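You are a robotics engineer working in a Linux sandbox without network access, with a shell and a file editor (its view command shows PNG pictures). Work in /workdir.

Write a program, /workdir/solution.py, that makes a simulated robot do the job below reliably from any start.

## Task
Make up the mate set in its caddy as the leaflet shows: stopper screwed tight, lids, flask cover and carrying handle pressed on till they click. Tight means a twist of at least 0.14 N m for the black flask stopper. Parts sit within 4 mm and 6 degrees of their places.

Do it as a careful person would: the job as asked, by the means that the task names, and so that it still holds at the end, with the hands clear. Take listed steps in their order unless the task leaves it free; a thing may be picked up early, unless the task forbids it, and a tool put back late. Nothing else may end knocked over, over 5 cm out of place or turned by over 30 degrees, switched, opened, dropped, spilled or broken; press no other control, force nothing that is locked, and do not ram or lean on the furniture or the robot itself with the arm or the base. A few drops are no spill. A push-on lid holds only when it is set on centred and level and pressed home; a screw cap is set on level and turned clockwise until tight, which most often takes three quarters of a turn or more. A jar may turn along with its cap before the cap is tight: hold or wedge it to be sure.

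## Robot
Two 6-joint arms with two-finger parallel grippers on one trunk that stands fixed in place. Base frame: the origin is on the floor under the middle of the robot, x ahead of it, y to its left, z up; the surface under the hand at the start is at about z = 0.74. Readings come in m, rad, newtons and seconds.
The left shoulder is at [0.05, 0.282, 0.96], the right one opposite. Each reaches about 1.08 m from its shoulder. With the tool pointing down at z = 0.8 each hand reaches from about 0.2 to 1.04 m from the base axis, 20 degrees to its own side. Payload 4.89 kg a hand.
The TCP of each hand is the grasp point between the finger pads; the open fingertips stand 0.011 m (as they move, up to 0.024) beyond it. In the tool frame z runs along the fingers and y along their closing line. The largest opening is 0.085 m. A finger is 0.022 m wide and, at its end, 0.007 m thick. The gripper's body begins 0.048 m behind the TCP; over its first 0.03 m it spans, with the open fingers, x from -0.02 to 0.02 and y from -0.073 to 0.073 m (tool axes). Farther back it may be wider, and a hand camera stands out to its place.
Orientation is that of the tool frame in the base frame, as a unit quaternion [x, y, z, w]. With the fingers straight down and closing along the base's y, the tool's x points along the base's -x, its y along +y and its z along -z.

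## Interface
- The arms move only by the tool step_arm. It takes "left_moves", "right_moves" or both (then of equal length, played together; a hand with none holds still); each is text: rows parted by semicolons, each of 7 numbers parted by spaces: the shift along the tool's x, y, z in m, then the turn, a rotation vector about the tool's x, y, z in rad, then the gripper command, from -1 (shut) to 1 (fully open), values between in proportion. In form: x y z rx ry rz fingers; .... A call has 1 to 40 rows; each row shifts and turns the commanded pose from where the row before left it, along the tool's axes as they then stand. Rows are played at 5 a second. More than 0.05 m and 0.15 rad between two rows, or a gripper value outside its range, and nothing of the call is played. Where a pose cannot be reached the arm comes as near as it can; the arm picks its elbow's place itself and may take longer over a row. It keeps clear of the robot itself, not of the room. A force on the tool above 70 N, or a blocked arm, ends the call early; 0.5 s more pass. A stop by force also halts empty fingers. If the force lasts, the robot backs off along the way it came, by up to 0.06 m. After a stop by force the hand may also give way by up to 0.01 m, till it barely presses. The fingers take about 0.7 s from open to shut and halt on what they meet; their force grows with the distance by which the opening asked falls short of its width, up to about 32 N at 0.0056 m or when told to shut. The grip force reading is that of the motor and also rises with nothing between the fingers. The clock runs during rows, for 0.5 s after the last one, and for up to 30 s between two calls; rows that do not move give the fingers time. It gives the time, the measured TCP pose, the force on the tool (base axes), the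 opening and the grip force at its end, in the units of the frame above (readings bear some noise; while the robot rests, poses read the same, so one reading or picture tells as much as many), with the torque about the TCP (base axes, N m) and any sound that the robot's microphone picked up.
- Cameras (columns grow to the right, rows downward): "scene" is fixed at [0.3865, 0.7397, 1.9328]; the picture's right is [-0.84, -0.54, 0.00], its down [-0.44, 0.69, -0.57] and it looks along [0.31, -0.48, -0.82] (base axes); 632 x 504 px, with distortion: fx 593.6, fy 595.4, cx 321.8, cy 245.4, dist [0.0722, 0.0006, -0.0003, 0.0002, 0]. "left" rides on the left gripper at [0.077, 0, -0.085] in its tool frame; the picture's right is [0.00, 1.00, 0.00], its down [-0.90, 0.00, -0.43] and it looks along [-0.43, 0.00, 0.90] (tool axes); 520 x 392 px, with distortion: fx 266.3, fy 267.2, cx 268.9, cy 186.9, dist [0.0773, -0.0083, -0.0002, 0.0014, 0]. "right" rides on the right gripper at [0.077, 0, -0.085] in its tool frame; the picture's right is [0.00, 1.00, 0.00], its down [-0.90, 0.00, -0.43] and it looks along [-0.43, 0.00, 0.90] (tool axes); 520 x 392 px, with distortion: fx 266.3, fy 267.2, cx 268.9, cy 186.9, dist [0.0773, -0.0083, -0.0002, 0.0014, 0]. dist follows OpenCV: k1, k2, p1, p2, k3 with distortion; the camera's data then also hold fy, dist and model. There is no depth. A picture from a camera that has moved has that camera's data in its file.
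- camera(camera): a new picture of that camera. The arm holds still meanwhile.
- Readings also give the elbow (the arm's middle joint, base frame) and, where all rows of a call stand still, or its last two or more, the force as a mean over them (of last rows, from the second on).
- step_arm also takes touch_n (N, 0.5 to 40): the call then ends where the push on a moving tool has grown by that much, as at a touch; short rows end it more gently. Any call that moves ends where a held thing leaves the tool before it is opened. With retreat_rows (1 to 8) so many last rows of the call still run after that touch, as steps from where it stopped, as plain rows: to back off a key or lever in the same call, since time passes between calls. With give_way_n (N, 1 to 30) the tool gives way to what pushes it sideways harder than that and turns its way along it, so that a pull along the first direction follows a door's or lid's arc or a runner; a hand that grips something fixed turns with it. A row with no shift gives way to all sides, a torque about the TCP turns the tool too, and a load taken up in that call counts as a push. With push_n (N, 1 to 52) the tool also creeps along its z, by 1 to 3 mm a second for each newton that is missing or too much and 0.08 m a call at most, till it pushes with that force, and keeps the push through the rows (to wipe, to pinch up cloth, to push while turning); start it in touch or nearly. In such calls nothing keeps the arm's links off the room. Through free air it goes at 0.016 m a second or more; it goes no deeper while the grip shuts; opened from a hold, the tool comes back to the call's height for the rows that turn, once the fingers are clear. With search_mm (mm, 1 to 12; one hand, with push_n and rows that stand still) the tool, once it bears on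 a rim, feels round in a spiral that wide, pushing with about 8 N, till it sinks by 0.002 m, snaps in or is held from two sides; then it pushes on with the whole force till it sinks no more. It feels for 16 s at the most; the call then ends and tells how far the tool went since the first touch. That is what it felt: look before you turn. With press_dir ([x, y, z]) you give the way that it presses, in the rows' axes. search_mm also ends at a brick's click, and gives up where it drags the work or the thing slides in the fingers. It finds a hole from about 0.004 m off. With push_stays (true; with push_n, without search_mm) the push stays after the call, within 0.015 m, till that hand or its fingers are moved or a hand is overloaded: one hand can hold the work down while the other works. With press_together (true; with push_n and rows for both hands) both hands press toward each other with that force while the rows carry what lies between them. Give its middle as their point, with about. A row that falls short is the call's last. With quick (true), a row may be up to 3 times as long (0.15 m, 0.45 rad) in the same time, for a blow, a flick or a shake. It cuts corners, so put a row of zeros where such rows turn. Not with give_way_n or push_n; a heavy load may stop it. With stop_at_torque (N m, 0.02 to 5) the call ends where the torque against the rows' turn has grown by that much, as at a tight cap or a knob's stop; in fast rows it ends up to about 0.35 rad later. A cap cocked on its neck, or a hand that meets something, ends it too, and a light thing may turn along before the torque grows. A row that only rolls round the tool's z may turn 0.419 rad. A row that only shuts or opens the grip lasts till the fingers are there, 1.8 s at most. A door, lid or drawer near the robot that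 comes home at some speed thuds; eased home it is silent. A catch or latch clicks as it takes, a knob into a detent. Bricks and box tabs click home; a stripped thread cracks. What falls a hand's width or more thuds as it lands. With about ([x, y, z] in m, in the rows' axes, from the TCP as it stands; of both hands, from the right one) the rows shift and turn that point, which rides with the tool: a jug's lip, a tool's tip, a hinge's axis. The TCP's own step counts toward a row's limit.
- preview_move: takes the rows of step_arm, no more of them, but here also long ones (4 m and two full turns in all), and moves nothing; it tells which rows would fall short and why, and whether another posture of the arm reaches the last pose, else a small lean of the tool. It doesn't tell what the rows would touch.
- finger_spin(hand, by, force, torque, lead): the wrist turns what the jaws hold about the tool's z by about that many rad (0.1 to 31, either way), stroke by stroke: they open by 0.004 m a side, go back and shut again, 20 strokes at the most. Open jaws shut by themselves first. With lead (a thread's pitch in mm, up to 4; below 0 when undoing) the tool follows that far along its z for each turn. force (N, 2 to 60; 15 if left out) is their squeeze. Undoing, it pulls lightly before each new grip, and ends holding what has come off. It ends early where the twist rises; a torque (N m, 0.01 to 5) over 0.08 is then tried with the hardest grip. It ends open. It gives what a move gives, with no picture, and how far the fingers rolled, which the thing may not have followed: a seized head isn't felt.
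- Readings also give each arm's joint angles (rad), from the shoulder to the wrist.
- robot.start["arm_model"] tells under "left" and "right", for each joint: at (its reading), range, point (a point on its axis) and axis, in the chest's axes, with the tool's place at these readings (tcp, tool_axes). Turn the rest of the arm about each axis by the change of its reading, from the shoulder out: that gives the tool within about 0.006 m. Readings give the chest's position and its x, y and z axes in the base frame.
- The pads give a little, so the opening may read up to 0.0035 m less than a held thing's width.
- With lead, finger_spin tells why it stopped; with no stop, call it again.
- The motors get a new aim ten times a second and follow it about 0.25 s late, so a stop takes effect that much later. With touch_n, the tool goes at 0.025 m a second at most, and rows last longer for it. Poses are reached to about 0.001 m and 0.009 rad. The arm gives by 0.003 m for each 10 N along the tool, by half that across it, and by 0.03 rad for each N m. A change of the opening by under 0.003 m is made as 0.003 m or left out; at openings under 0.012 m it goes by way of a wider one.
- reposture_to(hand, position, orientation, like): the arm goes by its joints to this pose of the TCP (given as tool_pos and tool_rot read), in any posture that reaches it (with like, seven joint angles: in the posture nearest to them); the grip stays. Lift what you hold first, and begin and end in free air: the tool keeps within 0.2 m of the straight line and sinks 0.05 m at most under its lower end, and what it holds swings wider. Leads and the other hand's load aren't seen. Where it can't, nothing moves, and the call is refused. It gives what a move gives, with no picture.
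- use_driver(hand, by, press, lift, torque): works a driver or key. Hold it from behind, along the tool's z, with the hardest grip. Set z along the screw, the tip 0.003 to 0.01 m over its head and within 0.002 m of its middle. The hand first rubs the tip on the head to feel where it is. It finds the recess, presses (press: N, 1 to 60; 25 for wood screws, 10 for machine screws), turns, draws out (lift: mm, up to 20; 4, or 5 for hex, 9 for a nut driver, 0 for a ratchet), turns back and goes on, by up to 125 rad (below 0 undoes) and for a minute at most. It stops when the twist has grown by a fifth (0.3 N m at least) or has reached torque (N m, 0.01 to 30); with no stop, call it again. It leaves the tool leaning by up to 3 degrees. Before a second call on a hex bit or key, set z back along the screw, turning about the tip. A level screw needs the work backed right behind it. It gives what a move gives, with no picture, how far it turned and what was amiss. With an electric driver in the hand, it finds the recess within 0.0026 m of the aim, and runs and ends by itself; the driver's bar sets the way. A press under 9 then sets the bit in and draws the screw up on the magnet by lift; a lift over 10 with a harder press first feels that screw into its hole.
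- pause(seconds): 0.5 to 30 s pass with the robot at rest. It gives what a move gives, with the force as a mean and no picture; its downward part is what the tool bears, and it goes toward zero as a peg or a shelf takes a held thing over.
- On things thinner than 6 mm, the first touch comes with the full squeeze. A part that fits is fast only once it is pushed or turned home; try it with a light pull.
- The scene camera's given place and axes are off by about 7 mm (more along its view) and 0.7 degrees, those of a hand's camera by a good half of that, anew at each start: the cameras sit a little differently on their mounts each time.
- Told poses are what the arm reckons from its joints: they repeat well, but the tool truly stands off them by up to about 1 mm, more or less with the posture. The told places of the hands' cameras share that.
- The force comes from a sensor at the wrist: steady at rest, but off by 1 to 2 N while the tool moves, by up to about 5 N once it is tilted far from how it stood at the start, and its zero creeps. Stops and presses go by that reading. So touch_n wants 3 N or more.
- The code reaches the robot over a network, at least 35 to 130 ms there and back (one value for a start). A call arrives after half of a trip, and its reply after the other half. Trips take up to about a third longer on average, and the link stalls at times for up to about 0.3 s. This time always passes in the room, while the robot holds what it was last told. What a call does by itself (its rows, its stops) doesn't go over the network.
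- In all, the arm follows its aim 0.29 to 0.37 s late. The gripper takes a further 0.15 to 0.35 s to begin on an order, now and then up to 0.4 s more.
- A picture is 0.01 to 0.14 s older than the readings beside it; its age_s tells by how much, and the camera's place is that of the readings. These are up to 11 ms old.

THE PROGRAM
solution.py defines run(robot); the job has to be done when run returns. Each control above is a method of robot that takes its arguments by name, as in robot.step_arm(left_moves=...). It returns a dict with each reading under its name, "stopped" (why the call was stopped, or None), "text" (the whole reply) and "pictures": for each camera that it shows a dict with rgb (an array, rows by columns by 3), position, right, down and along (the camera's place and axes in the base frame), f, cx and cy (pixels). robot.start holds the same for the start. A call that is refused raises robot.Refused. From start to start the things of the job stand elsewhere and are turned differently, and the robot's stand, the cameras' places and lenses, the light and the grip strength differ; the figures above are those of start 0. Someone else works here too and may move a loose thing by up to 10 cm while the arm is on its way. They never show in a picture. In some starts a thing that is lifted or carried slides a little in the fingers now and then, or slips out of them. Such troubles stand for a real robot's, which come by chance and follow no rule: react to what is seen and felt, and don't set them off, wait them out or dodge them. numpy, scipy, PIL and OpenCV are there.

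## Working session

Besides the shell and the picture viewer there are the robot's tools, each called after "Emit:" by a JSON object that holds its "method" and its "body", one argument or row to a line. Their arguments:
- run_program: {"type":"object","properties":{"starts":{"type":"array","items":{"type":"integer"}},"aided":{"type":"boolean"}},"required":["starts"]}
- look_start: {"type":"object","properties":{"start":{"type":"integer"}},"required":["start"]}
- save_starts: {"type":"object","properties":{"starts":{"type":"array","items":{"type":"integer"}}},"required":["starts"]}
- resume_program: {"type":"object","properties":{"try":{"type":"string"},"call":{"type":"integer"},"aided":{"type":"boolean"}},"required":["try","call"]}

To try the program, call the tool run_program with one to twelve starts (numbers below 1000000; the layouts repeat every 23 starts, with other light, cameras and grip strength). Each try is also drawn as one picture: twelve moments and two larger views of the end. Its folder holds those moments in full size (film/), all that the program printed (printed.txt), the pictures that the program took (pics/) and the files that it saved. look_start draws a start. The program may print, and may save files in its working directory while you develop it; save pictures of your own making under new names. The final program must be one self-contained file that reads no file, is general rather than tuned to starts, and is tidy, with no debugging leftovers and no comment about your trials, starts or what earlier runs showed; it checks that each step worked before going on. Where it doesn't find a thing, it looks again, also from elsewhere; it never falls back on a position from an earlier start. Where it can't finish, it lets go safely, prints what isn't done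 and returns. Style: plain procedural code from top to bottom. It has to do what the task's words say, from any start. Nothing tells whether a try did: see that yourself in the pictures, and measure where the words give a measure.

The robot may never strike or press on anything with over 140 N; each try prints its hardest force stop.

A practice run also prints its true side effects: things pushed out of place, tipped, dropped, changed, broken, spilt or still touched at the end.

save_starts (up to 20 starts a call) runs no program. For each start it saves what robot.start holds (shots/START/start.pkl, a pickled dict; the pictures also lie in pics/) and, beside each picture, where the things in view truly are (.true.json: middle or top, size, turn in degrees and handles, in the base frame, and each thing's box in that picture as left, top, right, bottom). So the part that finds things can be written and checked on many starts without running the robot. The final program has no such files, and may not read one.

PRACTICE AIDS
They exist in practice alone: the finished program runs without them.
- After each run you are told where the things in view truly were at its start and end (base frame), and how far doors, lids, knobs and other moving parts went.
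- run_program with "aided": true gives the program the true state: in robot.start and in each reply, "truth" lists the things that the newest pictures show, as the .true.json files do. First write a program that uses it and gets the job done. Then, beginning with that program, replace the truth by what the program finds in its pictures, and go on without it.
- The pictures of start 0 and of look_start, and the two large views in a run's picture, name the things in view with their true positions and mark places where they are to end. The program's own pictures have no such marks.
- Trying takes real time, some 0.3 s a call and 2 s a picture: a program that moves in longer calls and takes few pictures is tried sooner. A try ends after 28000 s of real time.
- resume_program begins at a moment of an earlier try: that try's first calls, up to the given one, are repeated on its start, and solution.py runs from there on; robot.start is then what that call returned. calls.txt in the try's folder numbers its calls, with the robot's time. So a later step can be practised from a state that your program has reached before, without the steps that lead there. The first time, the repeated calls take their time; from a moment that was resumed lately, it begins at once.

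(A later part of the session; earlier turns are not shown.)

```bash
cd /workdir; wc -l dev/p*.py; for s in 49 51 54 55 60 63; do echo "=== $s"; grep -n -E "TROUBLE|====" runs/016_start$s/log.txt | cut -c1-200; done
```

```text
   87 dev/p1_geom.py
  133 dev/p2_shape.py
   81 dev/p3_parts.py
  252 dev/p4_arm.py
  242 dev/p5_see.py
  212 dev/p6_find.py
  206 dev/p7_track.py
  175 dev/p8_plan.py
  377 dev/p9_job.py
   15 dev/pic.py
 1780 total
=== 49
35:==== caddy call 28 t 68
54:==== divider 1 call 46 t 124
82:==== divider 2 call 66 t 157
110:==== divider 3 call 86 t 191
138:==== green tin call 106 t 225
166:==== red tin call 127 t 265
194:==== mate call 148 t 308
222:==== flask call 169 t 348
255:==== stopper call 196 t 405
314:==== pourer 1 call 267 t 578
343:==== pourer 2 call 287 t 614
360:TROUBLE the pourer 2 does not sit in the fingers as it was taken
404:==== pourer 2 call 319 t 682
408:TROUBLE the pourer 2 does not sit in the fingers as it was taken
451:==== pourer 2 call 340 t 726
476:TROUBLE the pourer 2 slipped out of the fingers
528:==== pourer 2 call 396 t 838
570:==== red lid call 431 t 895
605:TROUBLE the red lid does not sit in its place
657:==== pourer 2 call 487 t 1019
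661:TROUBLE there is no way to grip the pourer 2
713:==== flask call 518 t 1098
730:TROUBLE there is no free way for the left hand
774:==== divider 2 call 551 t 1186
782:TROUBLE there is no way to grip the divider 2
834:==== divider 1 call 586 t 1276
835:TROUBLE the divider 1 is not to be seen
886:==== divider 1 call 614 t 1362
887:TROUBLE the divider 1 is not to be seen
939:==== divider 1 call 644 t 1434
943:TROUBLE the divider 1 is not where it should be
992:==== divider 1 call 677 t 1517
997:TROUBLE the fingers did not get hold of the divider 1
1046:==== divider 1 call 712 t 1606
1051:TROUBLE the fingers did not get hold of the divider 1
1101:==== divider 1 call 747 t 1696
1108:TROUBLE the fingers did not get hold of the divider 1
1159:==== divider 1 call 785 t 1774
1166:TROUBLE the fingers did not get hold of the divider 1
=== 51
35:==== caddy call 28 t 67
54:==== divider 1 call 45 t 120
88:==== divider 2 call 71 t 160
116:==== divider 3 call 91 t 193
144:==== green tin call 111 t 226
172:==== red tin call 131 t 260
200:==== mate call 152 t 299
228:==== flask call 173 t 339
261:==== stopper call 200 t 392
273:TROUBLE the fingers did not get hold of the stopper
325:==== stopper call 242 t 489
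381:==== pourer 1 call 311 t 653
382:TROUBLE there is no way to grip the pourer 1
434:==== pourer 1 call 339 t 723
439:TROUBLE there is no way to grip the pourer 1
492:==== pourer 1 call 374 t 793
497:TROUBLE there is no way to grip the pourer 1
550:==== pourer 1 call 409 t 863
555:TROUBLE there is no way to grip the pourer 1
607:==== pourer 1 call 442 t 945
612:TROUBLE there is no way to grip the pourer 1
664:==== pourer 1 call 475 t 1025
669:TROUBLE there is no way to grip the pourer 1
722:==== pourer 1 call 510 t 1096
727:TROUBLE there is no way to grip the pourer 1
=== 54
35:==== caddy call 28 t 69
54:==== divider 1 call 44 t 112
82:==== divider 2 call 65 t 151
106:TROUBLE the divider 2 does not go in
151:==== divider 2 call 99 t 221
182:TROUBLE the divider 2 does not go in
226:==== divider 2 call 144 t 294
227:TROUBLE there is no free way for the left hand
271:==== divider 2 call 159 t 324
302:TROUBLE the divider 2 does not go in
347:==== divider 2 call 204 t 404
348:TROUBLE there is no free way for the left hand
393:==== divider 2 call 219 t 441
406:TROUBLE the divider 2 does not go in
450:==== divider 2 call 245 t 495
451:TROUBLE there is no free way for the left hand
=== 55
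35:==== caddy call 28 t 68
54:==== divider 1 call 45 t 121
82:==== divider 2 call 65 t 156
110:==== divider 3 call 85 t 191
136:TROUBLE the divider 3 does not go in
181:==== divider 3 call 121 t 262
194:TROUBLE the divider 3 does not go in
238:==== divider 3 call 147 t 316
249:TROUBLE the divider 3 is not where it should be
302:==== divider 3 call 187 t 390
316:TROUBLE the fingers did not get hold of the divider 3
368:==== divider 3 call 231 t 498
381:TROUBLE the fingers did not get hold of the divider 3
433:==== divider 3 call 275 t 607
446:TROUBLE the fingers did not get hold of the divider 3
499:==== divider 3 call 321 t 707
513:TROUBLE the fingers did not get hold of the divider 3
=== 60
35:==== caddy call 28 t 67
54:==== divider 1 call 45 t 119
82:==== divider 2 call 65 t 152
110:==== divider 3 call 85 t 184
144:==== green tin call 111 t 223
177:==== red tin call 141 t 291
228:==== mate call 187 t 385
256:==== flask call 207 t 419
289:==== stopper call 234 t 471
356:==== pourer 1 call 315 t 650
373:TROUBLE the green tin is not where it should be
418:==== pourer 1 call 343 t 712
424:TROUBLE the green tin is not where it should be
469:==== pourer 1 call 364 t 760
498:TROUBLE the green tin is not where it should be
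543:==== pourer 1 call 409 t 853
569:==== pourer 2 call 429 t 888
581:TROUBLE there is no free way for the right hand
626:==== pourer 2 call 454 t 939
633:TROUBLE row 7 steps farther than a row can; nothing moved
678:==== pourer 2 call 476 t 985
824:TROUBLE there is no way to grip the pourer 2
877:==== pourer 2 call 652 t 1304
1016:TROUBLE there is no way to grip the pourer 2
1068:==== divider 3 call 818 t 1625
1087:TROUBLE there is no way to grip the divider 3
1138:==== divider 1 call 862 t 1738
1139:TROUBLE the divider 1 is not to be seen
=== 63
35:==== caddy call 28 t 67
54:==== divider 1 call 45 t 125
82:==== divider 2 call 65 t 160
110:==== divider 3 call 85 t 193
140:==== green tin call 107 t 230
172:TROUBLE the green tin does not sit in its place
224:==== green tin call 163 t 359
226:==== red tin call 163 t 359
259:==== mate call 191 t 417
292:==== flask call 219 t 479
325:==== stopper call 246 t 534
392:==== pourer 1 call 327 t 708
435:TROUBLE the pourer 1 does not sit in the fingers as it was taken
480:==== pourer 1 call 381 t 816
500:==== pourer 2 call 395 t 842
537:==== red lid call 423 t 882
585:TROUBLE the red lid does not go in
630:==== red lid call 483 t 989
637:TROUBLE row 6 steps farther than a row can; nothing moved
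682:==== divider 3 call 505 t 1035
698:TROUBLE the divider 3 is not where it should be
765:==== divider 2 call 543 t 1130
766:TROUBLE the divider 2 is not to be seen
833:==== divider 1 call 571 t 1209
834:TROUBLE the divider 1 is not to be seen
896:==== divider 1 call 597 t 1300
897:TROUBLE the divider 1 is not to be seen
962:==== divider 1 call 627 t 1372
963:TROUBLE the divider 1 is not to be seen
1028:==== divider 1 call 657 t 1438
1029:TROUBLE the divider 1 is not to be seen
1092:==== divider 1 call 685 t 1512
1093:TROUBLE the divider 1 is not to be seen
1156:==== divider 1 call 713 t 1589
1157:TROUBLE the divider 1 is not to be seen
1222:==== divider 1 call 743 t 1656
1223:TROUBLE the divider 1 is not to be seen
```

```bash
cd /workdir/dev; cat p9_job.py
```

```text
# ---------------------------------------------------------------- handling

PECKS = [(0, 0), (0, 1), (0, -1), (1.3, 0), (-1.3, 0), (1.4, 1.8), (-1.4, -1.8), (1.4, -1.8), (-1.4, 1.8), (0, 3), (0, -3)]


def let_go(robot, hand, opening):
    """Opens the fingers and draws them back."""
    arm = arms[hand]
    if arm['held']:
        world[arm['held']], arm['held'] = arm['at'] @ arm['hold'], None
    set_fingers(robot, hand, opening)
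    glide(robot, hand, arm['at'] @ pose(-Z * STANDOFF), 0.02)


def close_on(robot, hand, name, tool, width, opening):
    """Comes to a grip (a tool pose in the thing's axes), looking on the way, and shuts the fingers there."""
    arm = arms[hand]
    set_fingers(robot, hand, opening)
    travel(robot, hand, world[name] @ tool @ pose(-Z * STANDOFF))
    views = [look(robot, hand)]
    expect(name, views)
    glide(robot, hand, world[name] @ tool @ pose(-Z * (STANDOFF - 0.01)))
    if not glide(robot, hand, world[name] @ tool, touch_n=6) and confirm(name, views + [look(robot, hand)]):
        set_fingers(robot, hand, 0)
        log('width', arm['width'] * 1000, width * 1000)  # DEV
        if abs(arm['width'] - width) < 0.004:
            return
    let_go(robot, hand, opening)
    raise Trouble('the fingers did not get hold of the %s' % name)


def take(robot, plan):
    """Grips a thing as planned and lifts it."""
    hand, name = plan['hand'], plan['name']
    arm = arms[hand]
    dev_plan(plan)  # DEV
    park(robot, other(hand))
    close_on(robot, hand, name, plan['take'], plan['width'], plan['opening'])
    off = difference(world.pop(name) @ plan['take'], arm['at'])
    log('grip off', off * 1000)  # DEV
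    arm.update(held=name, hold=inverse(plan['grip'] @ nudge(off * [1, 0, 1, 0, 1, 0])), span=plan['width'])
    glide(robot, hand, pose(Z * LIFT) @ arm['at'], 0.02)
    confirm_load(hand, look(robot, hand))


def stance_at(hand, goal):
    """The twin of the goal at which the held thing is best left, and the opening with which to leave it; or None."""
    arm = arms[hand]
    _, room, tool, opening = best_stance(hand, arm['held'], goal, inverse(arm['hold']), arm['span'])
    return (tool @ arm['hold'], opening) if room > -0.001 else None


def above(hand, seat):
    """How high the held thing stands over its seat."""
    return (arms[hand]['at'] @ arms[hand]['hold'])[2, 3] - seat[2, 3]


def set_down(robot, hand, goals):
    """Sets the held thing down on the table, at the first of the goals that the hand can serve."""
    arm, name = arms[hand], arms[hand]['held']
    goal, opening = next(filter(None, (stance_at(hand, goal) for goal in goals)), (None, None))
    if goal is None:
        raise Trouble('there is no place to set the %s down' % name)
    travel(robot, hand, pose(Z * 0.03) @ goal @ inverse(arm['hold']))
    with contextlib.suppress(Trouble):
        confirm_load(hand, look(robot, hand))
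    glide(robot, hand, pose(Z * 0.025) @ goal @ inverse(arm['hold']))
    glide(robot, hand, pose(-Z * 0.008) @ goal @ inverse(arm['hold']), 0.003, touch_n=5)
    log('down', above(hand, goal) * 1000)  # DEV
    let_go(robot, hand, opening)
    world[name] = goal
    confirm(name, [look(robot, hand)])


def put_aside(robot, hand):
    set_down(robot, hand, resting_poses(arms[hand]['held'], arms[hand]['at'][:3, 3]))


def vantage(hand, hover, seat, host):
    """A tool pose near hover from which the camera sees most of the host round the seat, past the load."""
    shifts = [compass(a) * out + Z * up for up in (0, 0.03, 0.07) for out in (0.035, 0.06) for a in circle(8)]
    tools = np.array([pose(shift) @ hover for shift in shifts if seat[0, 3] + shift[0] > 0.665])
    gaps, merits = clearance(hand, tools, arms[hand]['width'], load_of(hand)), []
    for T, gap in zip(tools, gaps):
        view = taken_from(arms[hand]['view'], T)
        points = edge_marks(view, MODELS[host], world[host], {**world, **view['loads']})[0]
        near = np.exp(-0.5 * (np.linalg.norm(points - seat[:3, 3], axis=1) / 0.06) ** 2)
        merits.append((near / np.linalg.norm(points - camera_of(view)[:3, 3], axis=1)).sum() * np.clip(gap / 0.012, -1, 1))
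    return tools[np.argmax(merits)]


def press(robot, hand, force, rows=5):
    down = (arms[hand]['at'][:3, :3].T @ -Z).tolist()
    play(robot, hand, [np.zeros(6)] * rows, push_n=force, press_dir=down)


def insert(robot, hand):
    """Carries the held part over its seat, looks at both, feels it in, presses it home, lets go and looks again."""
    arm, name = arms[hand], arms[hand]['held']
    host, at, entry, caught, _, forces = STEPS[name]
    seat, opening = stance_at(hand, seat_of(name)) or (None, None)
    if seat is None:
        raise Trouble('the %s cannot be put in as it is held' % name)
    local = inverse(world[host]) @ seat
    park(robot, other(hand))
    travel(robot, hand, vantage(hand, pose(Z * (entry + 20) * MM) @ seat @ inverse(arm['hold']), seat, host))
    view = look(robot, hand)
    confirm_load(hand, view)
    if host != 'caddy':
        confirm('caddy', [view])
    expect(host, [view])
    seat = world[host] @ local
    travel(robot, hand, pose(Z * (entry + 20) * MM) @ seat @ inverse(arm['hold']))
    glide(robot, hand, pose(Z * (entry + 12) * MM) @ seat @ inverse(arm['hold']))
    confirm_load(hand, look(robot, hand))
    dev_truth_host(host)  # DEV
    arm['clicked'], height = False, (entry + 3) * MM
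    for x, y in PECKS:
        aim = seat @ pose([x * MM, y * MM, 0]) @ inverse(arm['hold'])
        glide(robot, hand, pose(Z * (height + 0.003)) @ aim)
        glide(robot, hand, pose(-Z * 0.005) @ aim, 0.003, touch_n=5)
        height = above(hand, seat)
        log('touch', (x, y), height * 1000, difference(seat, arm['at'] @ arm['hold']) * 1000)  # DEV
        if height < caught * MM:
            break
    for force in forces if height < caught * MM else ():
        if not arm['clicked']:
            press(robot, hand, force)
            height = above(hand, seat)
            log('pressed', force, height * 1000)  # DEV
    if height > 0.003 and not arm['clicked']:
        glide(robot, hand, pose(Z * ((entry + 20) * MM - height)) @ arm['at'], 0.02)
        raise Trouble('the %s does not go in' % name)
    if arm['clicked']:
        fastened.add(name)
    let_go(robot, hand, opening)
    world[name], packed[name] = seat, (host, pose(np.array(at) * MM))
    check_seated(name, look(robot, hand))


def press_from_above(robot, name):
    """Presses a part with the tips of the shut fingers; tells whether it clicked."""
    top = facing(Z * (MODELS[name]['hull'][:, 2].max() + 0.012 + fingertip(0)), 0)
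    stances = {hand: best_stance(hand, name, world[name], top, 0) for hand in HANDS}
    hand = max(HANDS, key=lambda hand: stances[hand][0])
    _, room, tool, _ = stances[hand]
    if room < 0.002:
        raise Trouble('there is no way to press on the %s' % name)
    park(robot, other(hand))
    set_fingers(robot, hand, 0)
    travel(robot, hand, pose(Z * 0.03) @ tool)
    arms[hand]['clicked'] = False
    glide(robot, hand, pose(-Z * 0.02) @ tool, 0.005, touch_n=5)
    press(robot, hand, 36, 10)
    glide(robot, hand, pose(Z * STANDOFF) @ arms[hand]['at'], 0.02)
    set_fingers(robot, hand, WIDEST)
    check_seated(name, look(robot, hand))
    return arms[hand]['clicked']


def turn_stopper(robot, hand, top, span):
    """Turns the stopper in strokes of that span from the pose top, till it is snug, and then on in small steps."""
    arm, snug = arms[hand], False
    for _ in range(int(20 / span) + 3):
        set_fingers(robot, hand, 0)
        if abs(arm['width'] - 0.04) > 0.004:
            raise Trouble('the fingers did not get hold of the stopper')
        if snug:
            for _ in range(12):
                play(robot, hand, [np.r_[0, 0, 0, 0, 0, 0.07]] + [np.zeros(6)] * 2)
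                log('twist', arm['twist'] * 100)  # DEV
                if arm['twist'] > 2.5 * TIGHT:
                    break
            if arm['twist'] > 1.5 * TIGHT:
                return
        rolls = [] if snug else [np.r_[0, 0, 0, 0, 0, span / 30]] * 30
        snug = bool(rolls and play(robot, hand, rolls, push_n=5, stop_at_torque=TIGHT)['stopped']) or arm['twist'] > TIGHT
        set_fingers(robot, hand, 0.056)
        play(robot, hand, steps_along(sweep(hand, arm['at'], top, 0.047)))
    raise Trouble('the stopper does not get tight')


def screw_tight(robot):
    """One hand holds the flask while the other screws the stopper in."""
    helper, tool, stroke = plan_screwing()
    worker, flask = other(helper), world['flask']
    log('screw', helper, tool[:3, 3] * 1000, tool[:3, 2] * 100, len(stroke))  # DEV
    park(robot, worker)
    close_on(robot, helper, 'flask', inverse(flask) @ tool, 0.0552, 0.075)
    world['flask'] = flask
    try:
        set_fingers(robot, worker, 0.056)
        travel(robot, worker, stroke[0] @ pose(-Z * STANDOFF))
        view = look(robot, worker)
        expect('flask', [view])
        check_seated('stopper', view)
        dev_truth_host('flask')  # DEV
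        top = pose((world['flask'] - flask)[:3, 3] * [1, 1, 0]) @ stroke[0]
        glide(robot, worker, top @ pose(-Z * 0.03))
        if glide(robot, worker, top, touch_n=6):
            raise Trouble('the fingers met something at the stopper')
        turn_stopper(robot, worker, top, (len(stroke) - 1) * np.pi / 12)
        fastened.add('stopper')
        packed['stopper'] = ('flask', pose(Z * 0.129))
        world['stopper'] = world['flask'] @ packed['stopper'][1]
    finally:
        let_go(robot, worker, 0.056)
        look(robot, worker)  # DEV
        dev_twist()  # DEV
        park(robot, worker)
        let_go(robot, helper, 0.075)


# ---------------------------------------------------------------- the job

TIGHT = 0.14
FASTENING = ('stopper', 'red lid', 'green lid', 'cover', 'handle')
STEPS = {   # part: what it goes on and where; heights over that at which it enters and is surely in (mm); steepest grip; pushes
    'divider 1': ('caddy', (-68, 0, 8), 38, 30, 30, [14]),
    'divider 2': ('caddy', (0, 0, 8), 38, 30, 30, [14]),
    'divider 3': ('caddy', (68, 0, 8), 38, 30, 30, [14]),
    'green tin': ('caddy', (-34, 0, 8), 66, 6, 60, [6]),
    'red tin': ('caddy', (34, 0, 8), 66, 6, 60, [6]),
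    'mate': ('caddy', (102, 0, 8), 66, 6, 60, [6]),
    'flask': ('caddy', (-102, 0, 8), 66, 6, 60, [6]),
    'stopper': ('flask', (0, 0, 134.5), 8, 3, 30, []),
    'pourer 1': ('green tin', (0, 0, 69), 7, 4, 20, [18]),
    'pourer 2': ('red tin', (0, 0, 69), 7, 4, 20, [18]),
    'red lid': ('red tin', (0, 0, 64.5), 31, 6, 20, [12, 18, 24]),
    'green lid': ('green tin', (0, 0, 64.5), 31, 6, 20, [12, 18, 24]),
    'cover': ('flask', (0, 0, 126), 31, 6, 20, [12, 18, 24]),
    'straw': ('caddy', (-68, -50, 6), 50, 40, 40, [5]),
    'brush': ('caddy', (68, -50, 6), 50, 40, 40, [5]),
    'handle': ('caddy', (0, 0, 18), 28, 20, 20, [12, 18, 24])}

fastened = set()    # the parts that have clicked or been screwed tight, and the caddy once it stands at its working place


def holder(name):
    return next((hand for hand in HANDS if arms[hand]['held'] == name), None)


def seat_of(name):
    return world[STEPS[name][0]] @ pose(np.array(STEPS[name][1]) * MM)


def seated(name):
    """Whether a part rests at its seat, as far as can be seen."""
    if name not in world:
        return False
    shift = apply(world[name], MODELS[name]['centre']) - apply(seat_of(name), MODELS[name]['centre'])
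    return np.hypot(*shift[:2]) < 0.005 and abs(shift[2]) < 0.008 and angle(world[name][:3, 2], Z) < 0.2


def check_seated(name, view):
    confirm('caddy', [view])
    if not confirm(name, [view]) or not seated(name):
        del packed[name]
        raise Trouble('the %s does not sit in its place' % name)


def undone():
    return [name for name in STEPS if name not in packed or name in FASTENING and name not in fastened]


def fetch(robot, name, mishaps):
    """Takes a part so that it can be put in; first changes its attitude or clears a neighbour away if need be."""
    for _ in range(6):
        if name not in RACKS and (mishaps or name == 'stopper') or angle(world[name][:3, 2], Z) > (0.1 if name in RACKS else 0.001):
            inspect(robot, name)
        plan = plan_move(name, world[name], [seat_of(name)], STEPS[name][4])
        if not plan and name in RACKS:
            plan = plan_move(name, world[name], [seat_of(name)], 90)
        if plan:
            return take(robot, plan)
        plan = plan_aside(name, lying=angle(world[name][:3, 2], Z) > 1) or plan_clearing(name)
        if not plan:
            break
        take(robot, plan)
        set_down(robot, plan['hand'], [plan['goal']])
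    raise Trouble('there is no way to grip the %s' % name)


def place_caddy(robot):
    """Sets the caddy where both hands can work on it."""
    goals = caddy_places() if 'caddy' in world else []
    if not holder('caddy'):
        plan = plan_move('caddy', world['caddy'], goals[:5], 20)
        if not plan:
            raise Trouble('there is no way to move the caddy')
        take(robot, plan)
        arms[plan['hand']]['goals'] = [plan['goal']] + goals[:5]
    set_down(robot, holder('caddy'), arms[holder('caddy')]['goals'])
    fastened.add('caddy')


def pack(robot, name, mishaps):
    """Puts one part in its place, checks it and fastens it."""
    if holder(name) and (mishaps % 2 == 0 or not stance_at(holder(name), seat_of(name))):
        put_aside(robot, holder(name))
    if name not in packed and not seated(name):
        fastened.discard(name)
        if not holder(name):
            fetch(robot, name, mishaps)
        insert(robot, holder(name))
    packed.setdefault(name, (STEPS[name][0], pose(np.array(STEPS[name][1]) * MM)))
    if name == 'stopper' and name not in fastened:
        screw_tight(robot)
    elif name in FASTENING and name not in fastened:
        if not press_from_above(robot, name) and mishaps < 2:
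            raise Trouble('the %s did not click' % name)
        fastened.add(name)
    dev_truth(name)  # DEV


def recover(robot, number):
    """After a mishap: feels whether the loads are still there, and looks at the whole table again."""
    for hand in HANDS:
        name, arms[hand]['held'] = arms[hand]['held'], None
        if name:
            set_fingers(robot, hand, 0)
            arms[hand]['held'] = name if arms[hand]['width'] > 0.003 else None
        glide(robot, hand, raised(hand, arms[hand]['at'], min(arms[hand]['at'][2, 3] + 0.05, 1.1)), 0.02)
    look_again(robot, number)


def work(robot):
    """Takes the steps in their order. After a mishap it looks round and tries again; at the end it looks round once more."""
    mishaps, shaken, checked = collections.Counter(), False, False
    while True:
        name = 'caddy' if 'caddy' not in fastened else (undone() + ['set'])[0]
        if name == 'set' and checked:
            return
        try:
            if shaken or name == 'set':
                recover(robot, mishaps[name] // 2 + (name in missing() and mishaps[name] == 0))
                shaken, checked = False, name == 'set'
                continue
            dev_checkpoint(name)  # DEV
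            for hand in HANDS:
                if arms[hand]['held'] not in (None, name):
                    put_aside(robot, hand)
            if name in missing():
                raise Trouble('the %s is not to be seen' % name)
            if name == 'caddy':
                place_caddy(robot)
            else:
                pack(robot, name, mishaps[name])
        except (Trouble, robot.Refused) as trouble:
            log('TROUBLE', trouble)  # DEV
            mishaps[name], shaken = mishaps[name] + 1, True
            if mishaps[name] > 6:
                raise Trouble(trouble)


def run(robot):
    for hand, side in zip(HANDS, BOTH):
        arms[hand] = dict(side=side, base=np.array(robot.start['chest position']) + [0.06, 0.42 * side, 0], grip=1.0,
                          offset=np.zeros(3), held=None, hold=None, clicked=False, camera=CAMERA, white=np.full(3, 160.0))
    note_readings(robot.start, HANDS)
    learn_room(robot)
    finish(robot)


def finish(robot):
    try:
        work(robot)
    except Trouble as trouble:
        print('Stopped: %s.' % trouble)
    for hand in HANDS:
        with contextlib.suppress(Trouble, robot.Refused):
            if arms[hand]['held']:
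                put_aside(robot, hand)
            park(robot, hand)
    print('Not done: %s.' % ', '.join(undone()) if undone() else 'The set is made up.')
```

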